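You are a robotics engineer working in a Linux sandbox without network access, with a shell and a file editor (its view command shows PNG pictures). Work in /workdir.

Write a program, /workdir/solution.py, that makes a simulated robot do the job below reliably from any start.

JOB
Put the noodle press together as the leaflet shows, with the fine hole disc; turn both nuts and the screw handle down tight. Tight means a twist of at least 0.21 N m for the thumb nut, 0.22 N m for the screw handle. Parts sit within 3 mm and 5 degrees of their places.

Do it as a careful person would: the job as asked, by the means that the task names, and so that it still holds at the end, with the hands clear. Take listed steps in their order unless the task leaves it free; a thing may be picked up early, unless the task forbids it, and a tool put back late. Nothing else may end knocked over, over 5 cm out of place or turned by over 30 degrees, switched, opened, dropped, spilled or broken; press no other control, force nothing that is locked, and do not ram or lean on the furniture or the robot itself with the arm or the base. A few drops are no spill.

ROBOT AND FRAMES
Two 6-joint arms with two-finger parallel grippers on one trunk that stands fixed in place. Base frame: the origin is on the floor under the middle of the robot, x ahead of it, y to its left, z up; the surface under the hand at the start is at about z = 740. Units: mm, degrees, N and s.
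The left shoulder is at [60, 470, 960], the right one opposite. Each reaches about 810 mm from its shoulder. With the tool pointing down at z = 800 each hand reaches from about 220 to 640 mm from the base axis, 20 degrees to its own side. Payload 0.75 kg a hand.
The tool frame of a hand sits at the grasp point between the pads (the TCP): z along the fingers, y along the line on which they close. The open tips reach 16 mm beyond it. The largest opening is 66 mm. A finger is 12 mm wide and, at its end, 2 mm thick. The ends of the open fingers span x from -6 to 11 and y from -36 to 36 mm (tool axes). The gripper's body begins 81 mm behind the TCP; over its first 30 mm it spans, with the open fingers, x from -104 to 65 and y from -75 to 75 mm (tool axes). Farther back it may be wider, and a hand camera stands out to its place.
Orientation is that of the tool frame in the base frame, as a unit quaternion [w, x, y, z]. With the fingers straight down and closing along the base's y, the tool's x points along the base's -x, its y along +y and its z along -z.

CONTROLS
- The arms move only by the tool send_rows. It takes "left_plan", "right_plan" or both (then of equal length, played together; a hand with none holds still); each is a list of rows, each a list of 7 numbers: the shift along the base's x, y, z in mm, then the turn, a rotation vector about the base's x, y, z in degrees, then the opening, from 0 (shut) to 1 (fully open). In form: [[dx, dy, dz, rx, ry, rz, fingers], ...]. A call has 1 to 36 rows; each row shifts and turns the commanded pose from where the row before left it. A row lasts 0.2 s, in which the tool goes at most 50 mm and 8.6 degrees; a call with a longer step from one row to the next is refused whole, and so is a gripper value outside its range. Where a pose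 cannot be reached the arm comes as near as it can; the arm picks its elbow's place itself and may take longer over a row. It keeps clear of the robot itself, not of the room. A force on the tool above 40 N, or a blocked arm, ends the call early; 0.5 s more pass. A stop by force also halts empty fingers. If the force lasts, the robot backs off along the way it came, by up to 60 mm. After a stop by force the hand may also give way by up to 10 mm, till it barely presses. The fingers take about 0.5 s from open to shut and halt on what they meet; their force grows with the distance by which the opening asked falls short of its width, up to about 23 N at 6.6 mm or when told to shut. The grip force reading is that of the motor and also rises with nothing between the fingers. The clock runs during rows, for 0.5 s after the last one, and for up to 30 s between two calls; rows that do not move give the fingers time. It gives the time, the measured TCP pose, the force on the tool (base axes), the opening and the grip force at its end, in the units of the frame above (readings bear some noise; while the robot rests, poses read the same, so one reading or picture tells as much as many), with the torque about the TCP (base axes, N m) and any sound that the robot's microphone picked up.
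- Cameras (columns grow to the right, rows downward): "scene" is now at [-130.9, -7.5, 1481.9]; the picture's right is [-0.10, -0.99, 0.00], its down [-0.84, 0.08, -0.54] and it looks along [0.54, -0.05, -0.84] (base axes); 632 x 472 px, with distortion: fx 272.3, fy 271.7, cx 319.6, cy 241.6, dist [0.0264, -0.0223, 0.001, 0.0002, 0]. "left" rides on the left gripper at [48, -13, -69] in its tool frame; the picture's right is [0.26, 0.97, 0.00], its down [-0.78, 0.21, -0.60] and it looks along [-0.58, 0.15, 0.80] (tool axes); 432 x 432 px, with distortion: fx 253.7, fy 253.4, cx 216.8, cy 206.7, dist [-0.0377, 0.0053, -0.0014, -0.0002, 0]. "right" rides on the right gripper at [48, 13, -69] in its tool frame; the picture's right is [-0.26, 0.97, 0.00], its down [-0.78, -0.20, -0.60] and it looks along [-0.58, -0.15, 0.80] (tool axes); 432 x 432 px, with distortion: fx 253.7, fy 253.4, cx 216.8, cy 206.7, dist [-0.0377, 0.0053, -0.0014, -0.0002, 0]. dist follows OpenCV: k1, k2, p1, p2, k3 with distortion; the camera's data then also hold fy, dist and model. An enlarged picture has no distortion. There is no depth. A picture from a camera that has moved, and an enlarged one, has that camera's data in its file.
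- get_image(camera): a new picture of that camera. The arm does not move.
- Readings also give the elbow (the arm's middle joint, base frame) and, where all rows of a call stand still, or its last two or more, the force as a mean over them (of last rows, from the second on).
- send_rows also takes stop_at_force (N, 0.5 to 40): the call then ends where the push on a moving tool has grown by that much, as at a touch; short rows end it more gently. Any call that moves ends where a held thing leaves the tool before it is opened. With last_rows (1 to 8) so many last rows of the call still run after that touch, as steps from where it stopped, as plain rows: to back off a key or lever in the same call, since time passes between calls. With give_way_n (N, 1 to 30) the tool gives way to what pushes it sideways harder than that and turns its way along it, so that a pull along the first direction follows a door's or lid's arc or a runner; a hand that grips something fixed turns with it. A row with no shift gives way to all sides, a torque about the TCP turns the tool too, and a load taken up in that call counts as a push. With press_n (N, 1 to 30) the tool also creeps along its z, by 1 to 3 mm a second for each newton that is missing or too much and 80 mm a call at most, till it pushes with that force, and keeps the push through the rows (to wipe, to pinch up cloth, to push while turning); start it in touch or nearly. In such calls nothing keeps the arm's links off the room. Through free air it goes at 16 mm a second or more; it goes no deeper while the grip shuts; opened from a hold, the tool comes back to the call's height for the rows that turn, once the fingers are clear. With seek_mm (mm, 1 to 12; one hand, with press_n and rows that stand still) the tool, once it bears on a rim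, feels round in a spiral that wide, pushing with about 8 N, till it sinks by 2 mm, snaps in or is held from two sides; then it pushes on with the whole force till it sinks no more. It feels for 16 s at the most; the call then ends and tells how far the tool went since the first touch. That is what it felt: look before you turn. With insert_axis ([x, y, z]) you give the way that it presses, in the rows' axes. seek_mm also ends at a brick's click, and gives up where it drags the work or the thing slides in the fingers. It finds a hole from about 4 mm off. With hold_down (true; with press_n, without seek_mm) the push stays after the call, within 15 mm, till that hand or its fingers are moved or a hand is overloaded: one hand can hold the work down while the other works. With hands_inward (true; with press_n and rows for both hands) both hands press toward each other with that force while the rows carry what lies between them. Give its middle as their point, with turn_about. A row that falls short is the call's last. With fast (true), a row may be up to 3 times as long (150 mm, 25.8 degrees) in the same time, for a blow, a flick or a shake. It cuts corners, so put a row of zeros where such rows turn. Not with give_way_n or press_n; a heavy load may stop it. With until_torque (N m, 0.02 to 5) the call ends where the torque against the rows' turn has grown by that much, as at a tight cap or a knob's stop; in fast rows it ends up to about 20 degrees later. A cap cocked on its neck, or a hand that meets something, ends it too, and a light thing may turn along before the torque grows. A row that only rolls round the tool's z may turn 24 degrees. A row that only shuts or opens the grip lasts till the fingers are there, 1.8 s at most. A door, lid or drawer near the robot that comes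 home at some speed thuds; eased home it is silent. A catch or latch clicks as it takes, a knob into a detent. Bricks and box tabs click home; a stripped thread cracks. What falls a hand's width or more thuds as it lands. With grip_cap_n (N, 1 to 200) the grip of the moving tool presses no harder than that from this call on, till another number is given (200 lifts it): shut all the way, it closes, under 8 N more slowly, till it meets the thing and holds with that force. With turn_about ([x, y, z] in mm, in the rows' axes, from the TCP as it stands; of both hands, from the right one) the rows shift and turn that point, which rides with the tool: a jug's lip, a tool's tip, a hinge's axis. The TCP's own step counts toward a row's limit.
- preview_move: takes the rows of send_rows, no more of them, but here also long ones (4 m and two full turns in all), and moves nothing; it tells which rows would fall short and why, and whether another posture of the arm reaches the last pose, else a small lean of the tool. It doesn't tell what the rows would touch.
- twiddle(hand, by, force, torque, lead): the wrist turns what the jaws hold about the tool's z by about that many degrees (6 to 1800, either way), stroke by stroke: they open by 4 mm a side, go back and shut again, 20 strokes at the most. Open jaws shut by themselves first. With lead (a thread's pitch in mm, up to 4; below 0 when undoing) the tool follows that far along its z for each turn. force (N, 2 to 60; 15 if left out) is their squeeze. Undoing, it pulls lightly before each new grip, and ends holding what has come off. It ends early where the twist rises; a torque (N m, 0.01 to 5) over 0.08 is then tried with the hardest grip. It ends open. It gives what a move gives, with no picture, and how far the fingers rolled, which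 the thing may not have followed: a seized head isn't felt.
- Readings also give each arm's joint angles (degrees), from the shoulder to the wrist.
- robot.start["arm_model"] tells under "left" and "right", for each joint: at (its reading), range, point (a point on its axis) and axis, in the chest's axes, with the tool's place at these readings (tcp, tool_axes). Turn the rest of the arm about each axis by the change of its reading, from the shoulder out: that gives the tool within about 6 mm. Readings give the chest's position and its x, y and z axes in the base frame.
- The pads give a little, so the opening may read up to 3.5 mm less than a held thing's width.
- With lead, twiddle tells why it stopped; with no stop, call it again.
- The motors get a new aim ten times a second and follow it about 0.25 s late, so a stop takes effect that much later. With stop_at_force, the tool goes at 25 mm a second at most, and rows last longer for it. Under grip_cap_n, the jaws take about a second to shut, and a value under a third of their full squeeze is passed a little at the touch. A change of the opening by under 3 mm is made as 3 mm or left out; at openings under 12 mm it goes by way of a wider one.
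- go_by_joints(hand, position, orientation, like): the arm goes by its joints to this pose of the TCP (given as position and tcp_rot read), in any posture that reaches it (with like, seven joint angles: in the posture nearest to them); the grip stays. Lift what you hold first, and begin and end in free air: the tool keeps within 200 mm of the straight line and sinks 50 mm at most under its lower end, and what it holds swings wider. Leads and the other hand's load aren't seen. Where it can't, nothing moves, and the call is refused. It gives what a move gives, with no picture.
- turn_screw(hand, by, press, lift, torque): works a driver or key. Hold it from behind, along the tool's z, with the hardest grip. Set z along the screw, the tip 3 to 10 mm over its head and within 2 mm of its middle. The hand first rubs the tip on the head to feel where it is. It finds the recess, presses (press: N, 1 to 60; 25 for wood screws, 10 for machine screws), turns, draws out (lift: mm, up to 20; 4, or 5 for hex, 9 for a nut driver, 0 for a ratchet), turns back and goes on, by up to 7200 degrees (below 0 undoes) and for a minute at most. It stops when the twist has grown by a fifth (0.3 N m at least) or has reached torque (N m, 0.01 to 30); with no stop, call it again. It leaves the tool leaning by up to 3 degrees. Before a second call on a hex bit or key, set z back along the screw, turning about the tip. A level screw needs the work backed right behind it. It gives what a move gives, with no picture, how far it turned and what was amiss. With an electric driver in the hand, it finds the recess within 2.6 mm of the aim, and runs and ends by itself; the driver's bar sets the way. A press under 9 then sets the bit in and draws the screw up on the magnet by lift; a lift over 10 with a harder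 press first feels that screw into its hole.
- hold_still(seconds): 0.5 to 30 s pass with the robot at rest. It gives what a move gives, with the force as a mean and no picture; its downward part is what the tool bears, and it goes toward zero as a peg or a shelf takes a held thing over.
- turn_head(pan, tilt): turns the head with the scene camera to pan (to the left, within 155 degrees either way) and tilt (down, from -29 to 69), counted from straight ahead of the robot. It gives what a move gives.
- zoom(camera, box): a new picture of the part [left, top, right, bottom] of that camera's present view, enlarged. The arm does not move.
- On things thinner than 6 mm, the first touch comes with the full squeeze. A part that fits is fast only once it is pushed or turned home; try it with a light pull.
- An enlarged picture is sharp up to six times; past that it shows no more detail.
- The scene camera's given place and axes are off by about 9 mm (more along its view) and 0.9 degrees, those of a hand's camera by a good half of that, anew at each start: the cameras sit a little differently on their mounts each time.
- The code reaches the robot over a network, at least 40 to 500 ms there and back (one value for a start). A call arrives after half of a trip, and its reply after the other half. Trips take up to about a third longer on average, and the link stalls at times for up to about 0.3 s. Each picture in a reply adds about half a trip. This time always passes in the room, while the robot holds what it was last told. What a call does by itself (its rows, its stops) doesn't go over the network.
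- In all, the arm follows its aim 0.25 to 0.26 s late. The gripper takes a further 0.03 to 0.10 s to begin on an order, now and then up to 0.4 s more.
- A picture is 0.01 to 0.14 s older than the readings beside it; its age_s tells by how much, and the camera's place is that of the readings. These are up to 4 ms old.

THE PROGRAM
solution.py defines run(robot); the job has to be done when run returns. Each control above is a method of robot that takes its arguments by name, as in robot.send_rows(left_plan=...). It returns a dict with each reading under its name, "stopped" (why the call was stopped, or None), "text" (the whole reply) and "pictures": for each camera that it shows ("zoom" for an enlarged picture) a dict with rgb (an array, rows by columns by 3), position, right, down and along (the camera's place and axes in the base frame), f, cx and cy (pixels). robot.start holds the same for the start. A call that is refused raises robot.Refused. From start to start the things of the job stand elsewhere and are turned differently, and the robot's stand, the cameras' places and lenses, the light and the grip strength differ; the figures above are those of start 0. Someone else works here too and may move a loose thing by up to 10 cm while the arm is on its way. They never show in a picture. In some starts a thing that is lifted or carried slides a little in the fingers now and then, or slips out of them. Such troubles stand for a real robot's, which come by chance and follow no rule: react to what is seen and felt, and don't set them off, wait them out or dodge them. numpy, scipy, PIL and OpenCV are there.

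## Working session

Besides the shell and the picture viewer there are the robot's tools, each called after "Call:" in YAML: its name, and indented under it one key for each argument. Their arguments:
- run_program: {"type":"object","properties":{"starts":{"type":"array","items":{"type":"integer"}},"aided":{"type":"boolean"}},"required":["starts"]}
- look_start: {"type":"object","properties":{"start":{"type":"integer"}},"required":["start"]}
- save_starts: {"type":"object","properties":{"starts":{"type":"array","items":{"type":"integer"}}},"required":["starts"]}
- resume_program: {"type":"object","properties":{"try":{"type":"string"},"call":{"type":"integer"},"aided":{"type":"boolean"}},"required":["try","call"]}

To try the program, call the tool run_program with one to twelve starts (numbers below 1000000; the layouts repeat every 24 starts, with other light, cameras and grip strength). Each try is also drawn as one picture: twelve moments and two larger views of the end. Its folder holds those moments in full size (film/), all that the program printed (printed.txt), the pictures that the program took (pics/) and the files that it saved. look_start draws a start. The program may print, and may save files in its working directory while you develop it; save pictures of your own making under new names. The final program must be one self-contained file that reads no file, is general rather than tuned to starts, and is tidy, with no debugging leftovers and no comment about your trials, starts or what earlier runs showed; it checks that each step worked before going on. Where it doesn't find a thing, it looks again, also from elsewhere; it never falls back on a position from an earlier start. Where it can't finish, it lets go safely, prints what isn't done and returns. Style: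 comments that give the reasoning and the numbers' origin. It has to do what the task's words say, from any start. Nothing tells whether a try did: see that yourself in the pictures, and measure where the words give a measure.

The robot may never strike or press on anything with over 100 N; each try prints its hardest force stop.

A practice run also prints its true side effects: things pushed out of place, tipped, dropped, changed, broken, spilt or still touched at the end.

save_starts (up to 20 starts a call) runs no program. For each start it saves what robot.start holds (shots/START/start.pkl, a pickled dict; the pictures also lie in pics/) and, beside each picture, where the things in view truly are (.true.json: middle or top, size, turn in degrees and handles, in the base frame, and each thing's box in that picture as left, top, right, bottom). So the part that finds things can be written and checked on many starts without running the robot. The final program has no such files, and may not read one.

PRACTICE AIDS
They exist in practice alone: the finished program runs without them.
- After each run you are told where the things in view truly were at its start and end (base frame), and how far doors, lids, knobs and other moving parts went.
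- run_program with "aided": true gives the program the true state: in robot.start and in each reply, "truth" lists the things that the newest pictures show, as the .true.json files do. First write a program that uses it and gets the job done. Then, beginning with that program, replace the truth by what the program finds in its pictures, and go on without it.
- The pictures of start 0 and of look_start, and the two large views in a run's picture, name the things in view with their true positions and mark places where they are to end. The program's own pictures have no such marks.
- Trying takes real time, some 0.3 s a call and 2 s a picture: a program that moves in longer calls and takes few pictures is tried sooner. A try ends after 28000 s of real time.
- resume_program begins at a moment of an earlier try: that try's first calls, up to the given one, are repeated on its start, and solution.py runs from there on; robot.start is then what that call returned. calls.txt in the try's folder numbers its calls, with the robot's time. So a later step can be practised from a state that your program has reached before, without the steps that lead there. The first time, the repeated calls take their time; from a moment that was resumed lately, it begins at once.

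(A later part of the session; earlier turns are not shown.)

```bash
cd /workdir; grep -n "piston" runs/044_start120/log.txt | cut -c1-175 | head -70
```

```text
8:    [17] scene sees piston  ok sc 0.69 n 187 sur 0.0 d [-0.3  0.2  0.3 -0.  -0.   0.2] err [ 9.5 -2.9 -5.5] tilt 0.0/0
21:    [26] left sees piston  ok sc 0.77 n 72 sur 0.2 d [ 0.8 -0.3 -0.   0.   0.   0.1] err [ 6.5  1.5 -5.5] tilt 0.0/0
39:    [40] right sees piston  ok sc 0.74 n 87 sur 0.6 d [ 0.3 -1.   0.2 -0.   0.   0. ] err [ 4.8 -0.2 -5.5] tilt 0.0/0
51:    [56] scene sees piston  ok sc 0.67 n 188 sur 0.2 d [-0.   0.4 -0.2 -0.  -0.  -2.1] err [ 4.8 -0.  -5.5] tilt 0.0/0
129:    [152] scene sees piston  ok sc 0.70 n 188 sur 0.1 d [-0.4  0.3  0.4 -0.  -0.   0.1] err [ 4.   0.5 -5.5] tilt 0.0/0
160:    [194] scene sees piston  ok sc 0.72 n 186 sur 0.1 d [-0.4  0.2  0.5 -0.  -0.  -0.4] err [ 3.8  0.6 -5.5] tilt 0.1/0
186:    [228] scene sees piston  ok sc 0.70 n 188 sur 0.1 d [-0.2  0.2  0.5 -0.  -0.  -0.8] err [ 3.9  0.7 -5.5] tilt 0.1/0
206:    [252] scene sees piston  ok sc 0.70 n 188 sur 0.1 d [-0.2  0.2  0.5 -0.  -0.   0.1] err [ 3.7  0.8 -5.5] tilt 0.2/0
231:    [282] scene sees piston  ok sc 0.69 n 188 sur 0.1 d [-0.3  0.1  0.5 -0.  -0.   0. ] err [ 3.7  0.7 -5.5] tilt 0.2/0
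278:    TRUTH press piston [225.0, -161.0, 37.0] 159.0 0 [0.0, 75.0]
309:    TRUTH press piston [225.0, -161.0, 37.0] 159.0 0 [0.0, 75.0]
337:    TRUTH press piston [225.0, -161.0, 37.0] 159.0 0 [0.0, 75.0]
344:    [413] scene sees piston  NO sc 0.06 n 188 sur 0.1 d [-0.3 -0.3 -0.1  0.  -0.  -0. ] err [102.5 -48.3 734.5] tilt 0.2/0
378:    [457] scene sees piston  NO sc 0.04 n 188 sur 0.0 d [ 0.1  0.1  0.  -0.   0.  -0. ] err [102.5 -48.2 734.5] tilt 0.2/0
411:    [501] scene sees piston  NO sc 0.04 n 188 sur 0.1 d [-0.4 -0.2 -0.1  0.  -0.   0. ] err [102.6 -48.2 734.5] tilt 0.2/0
415:== checkpoint 501 piston t=816 cpu=205
416:[501 t=816] PICK piston right from [ 327.7 -209.3  740. ] tilt 0 w 17.8 back False
417:    [504] right sees piston  NO sc 0.01 n 383 sur 0.1 d [-0.1  0.8  0.   0.  -0.   0. ] err [102.6 -48.2 734.5] tilt 0.2/0
418:    [505] right sees piston  NO sc 0.08 n 222 sur 20.6 d [23.3 40.2  0.5  0.  -0.1 -0.1] err [102.6 -48.2 734.5] tilt 0.2/0
419:    [506] right sees piston  NO sc 0.05 n 312 sur 5.9 d [13.5 17.7  3.8  2.3  6.1  0. ] err [102.6 -48.2 734.5] tilt 0.2/0
420:[506 t=828]   FORGET piston [ 327.7 -209.3  740. ]
421:[506 t=828] TROUBLE the piston is not where it was
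422:Trying again, as the piston is not where it was.
430:== checkpoint 522 piston t=834 cpu=221
432:    [525] right sees piston  NO sc 0.42 n 56 sur 0.2 d [-0.2  0.7  0.8 -1.2 -0.1 -0. ] err [105.1  69.2 813.8] tilt 0.4/0
433:[525 t=858]   SWEEP piston
434:    [529] right sees piston  ok sc 0.56 n 73 sur 0.0 d [ 0.3 -0.   0.   0.  -0.  -0.8] err [  77.8 -122.9  721.1] tilt 102.0/0
453:[529 t=871]   FORGET piston [ 308.8 -253.7  764.6]
454:[529 t=871]   SWEEP piston
455:    [531] right sees piston  ok sc 0.56 n 41 sur 0.0 d [-0.4 -0.4 -0.1 -0.   0.   0.5] err [424.4 216.2 721.1] tilt 102.0/0
456:[531 t=900] TROUBLE neither hand gets the piston to its place
457:Trying again, as neither hand gets the piston to its place.
462:    [547] scene sees piston  NO sc 0.45 n 70 sur 2.8 d [11.6  8.3  0.2  0.  -0.   0.4] err [424.4 216.3 721.1] tilt 102.0/0
466:== checkpoint 547 piston t=912 cpu=277
486:[547 t=912]   FORGET piston [649.1  86.1 764.6]
487:[547 t=912]   SWEEP piston
488:    [550] left sees piston  ok sc 0.57 n 53 sur 0.0 d [ 1.   0.1 -0.1  0.   0.  -0.7] err [433.7 228.1 721.1] tilt 102.0/0
489:[550 t=952] TROUBLE neither hand gets the piston to its place
490:Trying again, as neither hand gets the piston to its place.
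495:    [566] scene sees piston  NO sc 0.39 n 105 sur 0.8 d [-1.  -2.  -0.2  0.   0.   0.1] err [433.7 228.1 721.1] tilt 102.0/0
499:== checkpoint 566 piston t=963 cpu=312
519:[566 t=963]   FORGET piston [664.1  97.5 764.6]
520:[566 t=963]   SWEEP piston
521:    [568] left sees piston  ok sc 0.54 n 43 sur 0.0 d [ 1.5 -2.9  0.1 -0.   0.  -0. ] err [443.2  91.1 734.5] tilt 0.0/0
522:[568 t=1002] TROUBLE neither hand gets the piston to its place
523:Trying again, as neither hand gets the piston to its place.
528:    [584] scene sees piston  ok sc 0.49 n 96 sur 4.1 d [-1.4 -7.5 -0.6  0.   0.  -0. ] err [442.1  84.4 734.5] tilt 0.0/0
532:== checkpoint 584 piston t=1014 cpu=336
533:[584 t=1014] PICK piston right from [667.1 -76.6 740. ] tilt 50 w 17.8 back False
534:    [587] right sees piston  NO sc 0.28 n 243 sur 4.5 d [ 4.7 -1.9  0.8 -0.  -0.1  0.1] err [442.1  84.4 734.5] tilt 0.0/0
535:    [588] right sees piston  NO sc 0.38 n 225 sur 6.7 d [ 1.4 26.4 -0.   0.  -0.1  4.1] err [442.1  84.4 734.5] tilt 0.0/0
536:    [589] right sees piston  NO sc 0.39 n 243 sur 2.9 d [ -2.9   6.7  -0.2 -10.8  -1.6   0.8] err [442.1  84.4 734.5] tilt 0.0/0
537:[589 t=1029]   FORGET piston [667.1 -76.6 740. ]
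538:[589 t=1029] TROUBLE the piston is not where it was
539:Trying again, as the piston is not where it was.
547:== checkpoint 606 piston t=1045 cpu=351
549:    [609] right sees piston  NO sc 0.50 n 62 sur 5.4 d [-5.6 -0.4 -1.3  1.1 -5.5  0.2] err [105.1  69.2 813.7] tilt 0.4/0
550:[609 t=1068]   SWEEP piston
551:    [616] left sees piston  ok sc 0.56 n 40 sur 0.0 d [ 0.5 -0.4  0.  -0.  -0.  -0.6] err [431.5 155.9 721.1] tilt 102.0/0
571:[616 t=1091]   FORGET piston [657.2  25.7 764.6]
572:[616 t=1091]   SWEEP piston
573:    [619] right sees piston  ok sc 0.72 n 14 sur 0.0 d [ 0.6  0.8  0.   0.  -0.   0.7] err [446.  293.7 721.1] tilt 102.0/0
574:[619 t=1123] TROUBLE neither hand gets the piston to its place
575:Trying again, as neither hand gets the piston to its place.
580:    [635] scene sees piston  NO sc 0.26 n 53 sur 0.2 d [ 1.7  1.   0.1 -0.  -0.   0.9] err [446.  293.7 721.1] tilt 102.0/0
584:== checkpoint 635 piston t=1136 cpu=389
604:[635 t=1136]   FORGET piston [656.  105.8 764.6]
605:[635 t=1136]   SWEEP piston
606:    [639] left sees piston  ok sc 0.53 n 69 sur 0.0 d [-1.  -0.  -0.1  0.   0.   1.3] err [433.5 305.9 721.1] tilt 102.0/0
607:[639 t=1175] TROUBLE neither hand gets the piston to its place
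```

View /workdir/runs/044_start120/film.png

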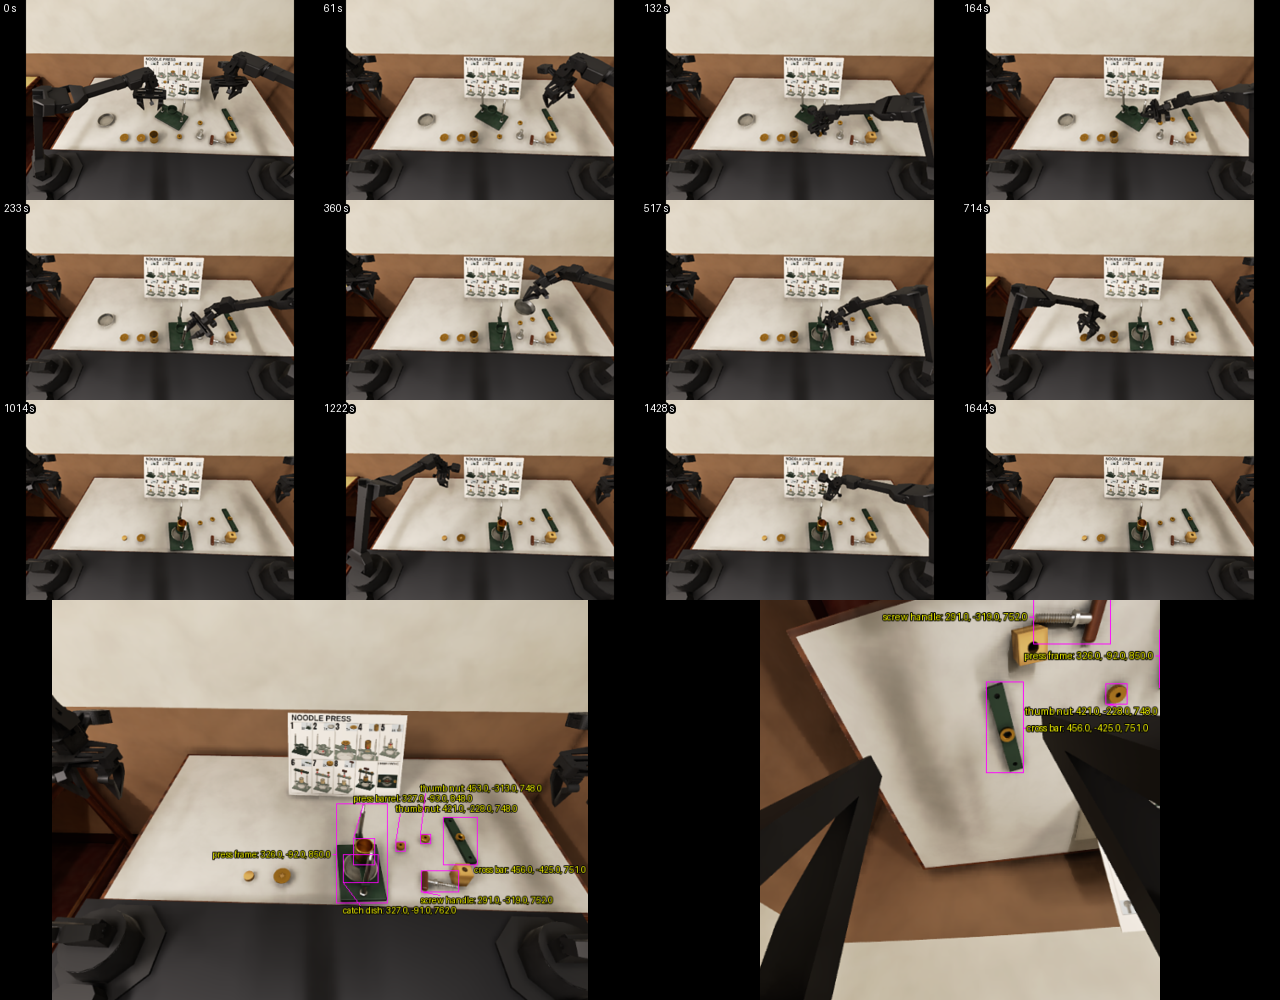

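```bash
cd /workdir; ls; wc -l src/*; ls runs | tail -15
```

```text
dev
pics
runs
shots
solution.py
src
start0
tools
   113 src/10_geom.py
   145 src/20_shape.py
   235 src/30_parts.py
   223 src/40_fit.py
    46 src/50_kin.py
   181 src/55_belief.py
    44 src/60_room.py
   261 src/70_arm.py
    92 src/75_find.py
   261 src/80_rig.py
   426 src/85_plan.py
   384 src/87_handle.py
   128 src/88_thread.py
   354 src/90_job.py
  2893 total
043_start73
043_start74
043_start77
043_start79
043_start98
044_start101
044_start120
044_start121
044_start123
044_start124
044_start126
044_start127
044_start128
044_start74
044_start98
```

```bash
cd /workdir; sed -n 150,300p runs/044_start120/log.txt | cut -c1-220
```

```text
    push short [-2.   1.3 -4.2] [-5.5, 6.1, 5.0]
[174 t=306]   let go dish None tilt 0.3 tool None
    [178] left sees dish    ok sc 0.92 n 411 sur 0.6 d [ 1.7 -1.5  0.3 -0.2 -0.2 -0. ] err [3.8 2.9 0. ] tilt 0.0/0
[178 t=311] ADVANCED dish False [227.  -13.7   0.1]
    [194] scene sees frame   ok sc 0.86 n 617 sur 0.4 d [ 1.1 -0.3 -1.6 -0.  -0.   0. ] err [ 2.9  0.1 -0. ] tilt 0.1/0
    [194] scene sees bar     ok sc 0.96 n 337 sur 0.1 d [ 0.5 -0.4 -0.8  0.  -0.  -0. ] err [3.8 0.1 6.1] tilt 0.0/0
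    [194] scene sees dish    ok sc 0.82 n 348 sur 0.9 d [-0.3 -1.5 -1.  -0.   0.   0. ] err [3.2 2.  0. ] tilt 0.0/0
    [194] scene sees screw   ok sc 0.61 n 175 sur 0.0 d [-0.1  0.1  0.3 -0.   0.   0. ] err [ 3.2 -0.4 -0.4] tilt 93.0/93
    [194] scene sees barrel  ok sc 0.61 n 196 sur 0.4 d [-0.3  0.1  1.3  0.  -0.  -3.8] err [1.8 0.9 0. ] tilt 0.1/0
    [194] scene sees block   ok sc 0.82 n 207 sur 0.2 d [-0.6  0.5  1.   0.   0.   0. ]
    [194] scene sees piston  ok sc 0.72 n 186 sur 0.1 d [-0.4  0.2  0.5 -0.  -0.  -0.4] err [ 3.8  0.6 -5.5] tilt 0.1/0
    [194] scene sees disc    ok sc 0.83 n 73 sur 0.1 d [ 0.3  0.2 -0.6  0.   0.   0. ] err [1.2 0.1 0.5] tilt 0.0/0
    [194] scene sees disc    ok sc 0.83 n 73 sur 0.1 d [ 0.3  0.2 -0.6  0.   0.   0. ] err [  1.5 -99.7   0.5] tilt 0.0/0
    [194] scene sees first nut ok sc 0.89 n 55 sur 0.0 d [ 0.1  0.1 -0.3  0.   0.   0. ] err [4.1 0.5 1.9] tilt 0.0/0
    [194] scene sees second nut ok sc 0.93 n 55 sur 0.0 d [ 0.1 -0.1 -0.1  0.   0.   0. ] err [3.5 1.3 1.9] tilt 0.0/0
== checkpoint 194 dish t=316 cpu=145
  rehearsed None 0 25.6
[194 t=316] PICK dish right from [490.2  66.9 740. ] tilt 49 w 3.5 back False
    [197] right sees dish    ok sc 0.96 n 222 sur 1.0 d [ 0.3  0.6  1.9  0.2  0.  -0. ] err [3.4 2.1 0.1] tilt 0.0/0
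    [199] right sees dish    ok sc 0.92 n 311 sur 0.2 d [-0.4 -0.1  0.1 -0.  -0.1  0. ] err [3.1 2.1 0.1] tilt 0.0/0
    settle right in 2: [-0.5 -0.5 -0.1  0.2  0.2  0. ]
    [202] right sees dish    ok sc 0.84 n 314 sur 0.1 d [-0.2 -0.2  0.1  0.  -0.  -0. ] err [3.  1.9 0.1] tilt 0.0/0
    settle right in 1: [-0.2  0.4  0.1  0.1  0.1  0.2]
    [204] right sees dish    ok sc 0.85 n 312 sur 0.3 d [ 0.1 -0.2 -0.2 -0.  -0.  -0. ] err [3.1 1.7 0. ] tilt 0.0/0
[207 t=349]   grasped right 4.0 27.7
    [209] right sees dish    ok sc 0.73 n 284 sur 3.4 d [-1.   1.5 -1.  -0.8 -1.4 -0.7] err [ 3.   1.6 -0.5] tilt 1.7/2
[209 t=351]   picked 4.0 28.2 in hand [ 1.2 -0.7  1.6  1.8 -0.4 -0.6]
[209 t=351] BRING dish
    [212] right sees dish    ok sc 0.74 n 246 sur 3.0 d [ 0.3  1.3  2.   7.5  0.7 -0.5] err [ 3.3  0.9 -0.1] tilt 7.5/8
[212 t=363] TROUBLE the dish has slid in the fingers
Trying again, as the dish has slid in the fingers.
    [228] scene sees frame   ok sc 0.85 n 617 sur 0.4 d [ 0.9 -0.2 -1.6 -0.   0.  -0. ] err [ 3.1  0.3 -0.1] tilt 0.1/0
    [228] scene sees bar     ok sc 0.96 n 336 sur 0.1 d [ 0.6 -0.4 -1.   0.  -0.   0. ] err [4.2 0.3 6.1] tilt 0.0/0
    [228] scene sees screw   ok sc 0.62 n 175 sur 0.0 d [-0.1  0.1  0.2 -0.   0.  -0. ] err [ 3.3 -0.4 -0.4] tilt 93.0/93
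    [228] scene sees barrel  ok sc 0.64 n 197 sur 1.6 d [ -0.9   0.1   2.1   0.1  -0.1 -11.2] err [1.8 1.  0.1] tilt 0.2/0
    [228] scene sees block   ok sc 0.82 n 206 sur 0.4 d [-0.8  0.7  1.1  0.1  0.1  0. ]
    [228] scene sees piston  ok sc 0.70 n 188 sur 0.1 d [-0.2  0.2  0.5 -0.  -0.  -0.8] err [ 3.9  0.7 -5.5] tilt 0.1/0
    [228] scene sees disc    ok sc 0.87 n 73 sur 0.1 d [ 0.3  0.2 -0.7  0.   0.   0. ] err [1.2 0.1 0.5] tilt 0.0/0
    [228] scene sees disc    ok sc 0.80 n 73 sur 0.1 d [ 0.3  0.1 -0.6  0.   0.  -0.1] err [  1.5 -99.8   0.5] tilt 0.0/0
    [228] scene sees first nut ok sc 0.87 n 54 sur 0.0 d [ 0.1  0.  -0.2  0.   0.   0. ] err [4.2 0.6 1.9] tilt 0.0/0
    [228] scene sees second nut ok sc 0.94 n 55 sur 0.0 d [ 0.  -0.  -0.1  0.   0.  -0. ] err [3.6 1.3 1.9] tilt 0.0/0
== checkpoint 228 dish t=368 cpu=153
[228 t=368] PICK dish right from [ 266.1 -434.5 1077.8] tilt 3 w 3.5 back False
[228 t=368]   picked 2.8 28.0 in hand [ 0. -0. -0.  0.  0.  0.]
[228 t=368] LAY dish [ 312.8 -560.   740. ]
    [230] right sees dish    ok sc 0.69 n 250 sur 2.7 d [ 0.1  0.5 -1.3  1.3 -0.6  0.1] err [ 4.4  0.2 -0. ] tilt 1.7/2
    push short [ 0.  -0.1 -3.5] [-3.3, 1.2, 13.8]
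[232 t=392]   let go dish None tilt 0.3 tool None
    [236] right sees dish    ok sc 0.89 n 322 sur 0.0 d [0.3 0.3 0.1 0.  0.  0. ] err [ 3.9 -0.7  0.1] tilt 0.0/0
[236 t=396] ADVANCED dish False [468.1 -15.1   0.1]
    [252] scene sees frame   ok sc 0.85 n 616 sur 0.5 d [ 0.9 -0.2 -1.7 -0.  -0.  -0. ] err [ 3.1  0.3 -0.1] tilt 0.1/0
    [252] scene sees bar     ok sc 0.96 n 336 sur 0.2 d [ 0.7 -0.5 -1.1  0.   0.  -0. ] err [4.2 0.3 6.1] tilt 0.0/0
    [252] scene sees dish    ok sc 0.77 n 402 sur 0.4 d [ 0.6 -0.1  0.8 -0.1  0.   0. ] err [ 4.3 -1.   0.1] tilt 0.1/0
    [252] scene sees screw   ok sc 0.67 n 175 sur 0.0 d [-0.1  0.1  0.1 -0.   0.  -0.1] err [ 3.2 -0.2 -0.5] tilt 93.0/93
    [252] scene sees barrel  ok sc 0.60 n 197 sur 0.8 d [-0.9 -0.2  1.9  0.  -0.  -3.9] err [1.7 1.  0.1] tilt 0.2/0
    [252] scene sees block   ok sc 0.82 n 207 sur 0.2 d [-0.4  0.4  0.9  0.   0.   0. ]
    [252] scene sees piston  ok sc 0.70 n 188 sur 0.1 d [-0.2  0.2  0.5 -0.  -0.   0.1] err [ 3.7  0.8 -5.5] tilt 0.2/0
    [252] scene sees disc    ok sc 0.86 n 73 sur 0.1 d [ 0.3  0.2 -0.7  0.   0.   0. ] err [1.2 0.1 0.5] tilt 0.0/0
    [252] scene sees disc    ok sc 0.84 n 73 sur 0.1 d [ 0.3  0.1 -0.7  0.   0.  -0.1] err [  1.5 -99.7   0.5] tilt 0.0/0
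    [252] scene sees first nut ok sc 0.89 n 54 sur 0.0 d [ 0.1  0.  -0.2  0.   0.   0. ] err [3.9 0.7 1.9] tilt 0.0/0
    [252] scene sees second nut ok sc 0.93 n 55 sur 0.0 d [ 0.  -0.  -0.1  0.   0.   0. ] err [3.4 1.4 1.9] tilt 0.0/0
== checkpoint 252 dish t=402 cpu=162
  rehearsed None 0 23.0
[252 t=402] PICK dish right from [ 313.3 -559.9  740. ] tilt 44 w 3.5 back False
    [254] right sees dish    ok sc 0.91 n 392 sur 0.2 d [ 0.3 -0.4 -0.4 -0.1  0.   0. ] err [ 4.4 -1.   0.1] tilt 0.1/0
    [256] right sees dish    ok sc 0.92 n 392 sur 0.2 d [-0.2 -0.3  0.1 -0.  -0.  -0. ] err [ 4.2 -1.2  0.1] tilt 0.1/0
    settle right in 2: [-0.5 -0.  -0.1  0.1 -0.  -0.1]
    [259] right sees dish    ok sc 0.91 n 395 sur 0.1 d [-0.1  0.1 -0.1 -0.  -0.  -0. ] err [ 4.2 -1.1  0.1] tilt 0.1/0
[262 t=430]   grasped right 4.4 27.9
    [264] right sees dish    ok sc 0.92 n 337 sur 0.6 d [ 0.3  0.9  0.7 -0.3 -0.2 -0. ] err [ 5.4 -0.8 -0.6] tilt 0.8/1
[264 t=431]   picked 4.4 28.0 in hand [ 0.5  0.2 -1.3 -0.  -0.3  0.4]
[264 t=431] BRING dish
  !! stop at call 265 send_rows stopped in row 7 (right hand): the held thing left the tool; the commanded pose is now the measured one
[265 t=435]   FORGET dish [ 314.6 -560.5  926.3]
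[265 t=435] TROUBLE a thing slipped out of the fingers
Trying again, as a thing slipped out of the fingers.
    [282] scene sees frame   ok sc 0.85 n 616 sur 0.5 d [ 1.  -0.2 -1.8  0.  -0.  -0. ] err [ 3.   0.3 -0.1] tilt 0.1/0
    [282] scene sees bar     ok sc 0.97 n 337 sur 0.2 d [ 0.6 -0.2 -0.8  0.  -0.  -0.1] err [4.  0.5 6.1] tilt 0.0/0
    [282] scene sees screw   ok sc 0.65 n 175 sur 0.0 d [-0.   0.   0.1 -0.   0.   0. ] err [ 3.2 -0.3 -0.5] tilt 93.0/93
    [282] scene sees barrel  ok sc 0.59 n 197 sur 0.9 d [-0.5 -0.1  1.3 -0.  -0.   6. ] err [1.7 0.9 0.1] tilt 0.3/0
    [282] scene sees block   ok sc 0.89 n 206 sur 0.3 d [-0.7  0.6  1.   0.1  0.1 -0.1]
    [282] scene sees piston  ok sc 0.69 n 188 sur 0.1 d [-0.3  0.1  0.5 -0.  -0.   0. ] err [ 3.7  0.7 -5.5] tilt 0.2/0
    [282] scene sees disc    ok sc 0.84 n 73 sur 0.1 d [ 0.3  0.2 -0.6  0.   0.   0. ] err [1.2 0.1 0.5] tilt 0.0/0
    [282] scene sees disc    ok sc 0.85 n 73 sur 0.1 d [ 0.4  0.1 -0.7  0.   0.   0. ] err [  1.5 -99.7   0.5] tilt 0.0/0
    [282] scene sees first nut ok sc 0.88 n 54 sur 0.0 d [ 0.1 -0.  -0.2  0.   0.   0. ] err [3.9 0.6 1.9] tilt 0.0/0
    [282] scene sees second nut ok sc 0.94 n 55 sur 0.0 d [ 0.1 -0.  -0.1  0.   0.   0. ] err [3.4 1.3 1.9] tilt 0.0/0
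    [282] scene sees dish    ok sc 0.75 n 400 sur 0.1 d [-0.3  0.3  0.5 -0.   0.  -0. ] err [ 4.9 -0.7  0.1] tilt 0.0/0
== checkpoint 282 dish t=439 cpu=172
  rehearsed None 0 23.4
[282 t=439] PICK dish right from [ 327.8 -484.7  740. ] tilt 44 w 3.5 back False
    [284] right sees dish    ok sc 0.91 n 389 sur 0.2 d [-0.8 -0.1 -0.4 -0.1 -0.1  0. ] err [ 4.4 -0.6  0. ] tilt 0.0/0
    [286] right sees dish    ok sc 0.90 n 395 sur 0.0 d [-0.  -0.   0.1 -0.  -0.  -0. ] err [ 4.4 -0.6  0.1] tilt 0.0/0
    settle right in 2: [-0.1  0.3 -0.7 -0.1 -0.2 -0. ]
    [289] right sees dish    ok sc 0.91 n 395 sur 0.2 d [-0.3  0.  -0.  -0.   0.1 -1. ] err [ 4.2 -0.6  0.1] tilt 0.0/0
    settle right in 1: [ 0.5  0.2 -0.  -0.1  0.1  0.3]
    [291] right sees dish    ok sc 0.91 n 396 sur 0.1 d [ 0.  -0.1  0.1  0.   0.  -0.5] err [ 4.3 -0.7  0.1] tilt 0.1/0
    settle right in 1: [ 0.1 -0.4 -0.2  0.1 -0.1 -0. ]
    [293] right sees dish    ok sc 0.90 n 396 sur 0.5 d [ 0.2  0.2 -0.2  0.   0.  -0.6] err [ 4.6 -0.5  0. ] tilt 0.1/0
[296 t=477]   grasped right 3.2 27.4
    [298] right sees dish    ok sc 0.95 n 311 sur 0.6 d [ 0.6 -0.6  0.6  0.5  0.8  0.5] err [ 3.7 -0.3 -1. ] tilt 1.1/1
[298 t=479]   picked 3.2 27.9 in hand [-0.1 -0.3 -0.3  1.2  0.2  0.4]
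[298 t=479] BRING dish
    [300] right sees dish    ok sc 0.95 n 310 sur 0.4 d [ 0.3 -0.3 -0.   0.1 -0.4 -0.1] err [ 3.2 -0.3 -0.4] tilt 0.4/0
    [301] right sees frame   ok sc 0.76 n 390 sur 0.6 d [-0.5 -0.1  0.9  0.2  0.   0.2] err [ 2.8  0.2 -0.1] tilt 0.1/0
    [303] right sees frame   ok sc 0.95 n 208 sur 0.9 d [-0.6  0.1 -0.4 -0.2  0.   0.2] err [ 2.6  0.4 -0.1] tilt 0.2/0
  !! sound at 304 ['heard: thud']
    [305] right sees frame   ok sc 0.87 n 220 sur 0.5 d [ 0.2 -0.1  0.3 -0.1 -0.1 -0.2] err [ 2.6  0.4 -0.1] tilt 0.2/0
    [307] right sees frame   ok sc 0.81 n 194 sur 0.3 d [-0.3  0.1  0.1  0.  -0.1 -0.1] err [ 2.3  0.4 -0.1] tilt 0.2/0
    settle right in 3: [ 0.6  0.3  0.2  0.1 -0.  -0. ]
    [311] right sees frame   ok sc 0.79 n 98 sur 0.2 d [ 0.1  0.2  0.1  0.   0.  -0. ] err [ 2.4  0.4 -0.1] tilt 0.2/0
    [311] right sees dish    NO sc 0.39 n 79 sur 0.4 d [ 0.2  0.   0.  -0.  -0.  -0. ] err [4.5 1.2 2.1] tilt 0.2/5
    [312] right sees dish    ok sc 0.61 n 88 sur 3.8 d [-0.3 -2.1 -1.1 -3.3  0.3  0.8] err [ 4.3 -0.4  0.9] tilt 3.4/5
    settle right in 3: [-0.1  0.3  0.7 -0.1 -0.   0.1]
    [316] right sees frame   ok sc 0.74 n 104 sur 0.1 d [ 0.   0.1 -0.   0.   0.  -0. ] err [ 3.4  0.4 -0.1] tilt 0.2/0
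    [316] right sees dish    ok sc 0.68 n 103 sur 4.0 d [-0.2  0.6 -2.6 -0.9 -1.2  0.1] err [ 3.2 -0.   0.4] tilt 1.5/2
[316 t=512]   lined [-0.6  0.9 -1.5 -0.8 -1.1 -0. ]
    push short [-0.2 -0.  -0.8] [-5.1, -4.3, 4.7]
[317 t=514]   let go dish [ 0.1  0.8 14.3] tilt 1.3 tool [ 46.5 -15.1  34.7]
[320 t=520]   inserted
    [324] right sees frame   ok sc 0.74 n 505 sur 1.0 d [ 0.6  0.8  1.3  0.2  0.1 -0.2] err [ 3.7  0.5 -0. ] tilt 0.1/0
    [325] right sees frame   ok sc 0.62 n 545 sur 2.1 d [-0.1  0.6  0.   0.1  0.   0.2] err [ 3.7  0.5 -0. ] tilt 0.1/0
    [325] right sees dish    ok sc 0.88 n 460 sur 0.6 d [-0.5  2.3 -0.1  0.  -0.  -0. ] err [3.3 0.6 0. ] tilt 0.1/0
    [327] right sees frame   ok sc 0.76 n 589 sur 0.1 d [-0.4 -0.2  0.1  0.   0.1  0. ] err [ 3.7  0.4 -0. ] tilt 0.1/0
    [328] right sees frame   ok sc 0.56 n 481 sur 0.8 d [-0.2 -0.1  0.2  0.1  0.   0.1] err [ 3.6  0.3 -0. ] tilt 0.0/0
    [328] right sees dish    ok sc 0.94 n 484 sur 1.1 d [-0.1 -0.3 -0.3 -0.1  0.   0. ] err [3.1 0.3 0. ] tilt 0.1/0
[328 t=537]   inspected dish [-0.4  2.1 14. ] tilt 0.0 world [-0.5  2.1]
    TRUTH press frame [326.0, -92.0, 850.0] -177.0 0 [740.0, 960.0]
    TRUTH catch dish [326.0, -90.0, 762.0] 72.0 0 [754.0, 771.0]
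    TRUTH press piston [225.0, -161.0, 37.0] 159.0 0 [0.0, 75.0]
[328 t=537] PICK dish left from [329.1 -89.7 754. ] tilt 44 w 3.5 back False
    [332] left sees dish    ok sc 0.90 n 257 sur 0.2 d [-0.5  0.2  0.1  0.2  0.  -0. ] err [3.  0.3 0.1] tilt 0.0/0
    [334] left sees dish    ok sc 0.95 n 277 sur 0.1 d [-0.2  0.1  0.2  0.1  0.1  0. ] err [3.  0.3 0.1] tilt 0.0/0
    settle left in 3: [-0.1  0.4 -0.5 -0.  -0.2 -0.3]
    [338] left sees dish    ok sc 0.94 n 250 sur 0.1 d [0.1 0.1 0.2 0.  0.  0. ] err [3.1 0.4 0.1] tilt 0.0/0
[341 t=569]   grasped left 4.4 27.9
    [343] left sees dish    ok sc 0.96 n 181 sur 0.6 d [-0.5 -0.5  1.  -0.5 -0.5 -0.1] err [ 3.3  0.3 -0.3] tilt 0.3/1
[343 t=571]   picked 4.2 27.7 in hand [ 0.8  0.1 -0.9  0.4 -0.2  0.8]
    settle left in 4: [-0.6 -0.6  0.5 -0.1  0.1 -0.1]
    [348] left sees frame   ok sc 0.66 n 153 sur 0.2 d [-0.2  0.  -0.  -0.   0.1 -0. ] err [ 3.7  0.3 -0. ] tilt 0.0/0
    [348] left sees dish    ok sc 0.98 n 198 sur 0.1 d [-0.   0.1  0.   0.1 -0.  -0. ] err [ 3.1  1.  -0.4] tilt 0.3/0
    settle left in 4: [ 0.3 -0.5 -0.4 -0.  -0.  -0.1]
    [353] left sees frame   ok sc 0.62 n 148 sur 0.6 d [-0.3  0.2 -0.1 -0.   0.  -0. ] err [ 3.7  0.3 -0. ] tilt 0.1/0
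    [353] left sees dish    ok sc 0.82 n 218 sur 30.2 d [-2.  -0.9  0.2 -0.7  2.2 -1.3] err [3.3 1.1 0.7] tilt 2.2/4
    settle left in 1: [ 0.3 -0.1  0.5 -0.  -0.   0.1]
    [355] left sees frame   ok sc 0.62 n 123 sur 0.1 d [-0.  -0.   0.1  0.   0.  -0. ] err [3.7 0.3 0. ] tilt 0.1/0
    [355] left sees dish    ok sc 0.96 n 208 sur 8.1 d [-0.2 -0.3  0.7 -0.8  0.6 -0.1] err [3.3 1.6 1.1] tilt 1.0/2
[355 t=602]   lined [-0.2  0.5 -0.5 -0.8  0.6 -0.1]
    push short [ 0.9  0.3 -1.9] [-4.2, 6.6, 4.2]
[356 t=604]   let go dish [-1.5  0.  16.7] tilt 1.1 tool [-10.2  48.1  32.8]
[359 t=610]   inserted
    [362] left sees frame   ok sc 0.78 n 460 sur 0.6 d [ 0.3 -0.2 -1.1  0.  -0.1  0.1] err [ 3.7  0.2 -0. ] tilt 0.0/0
```

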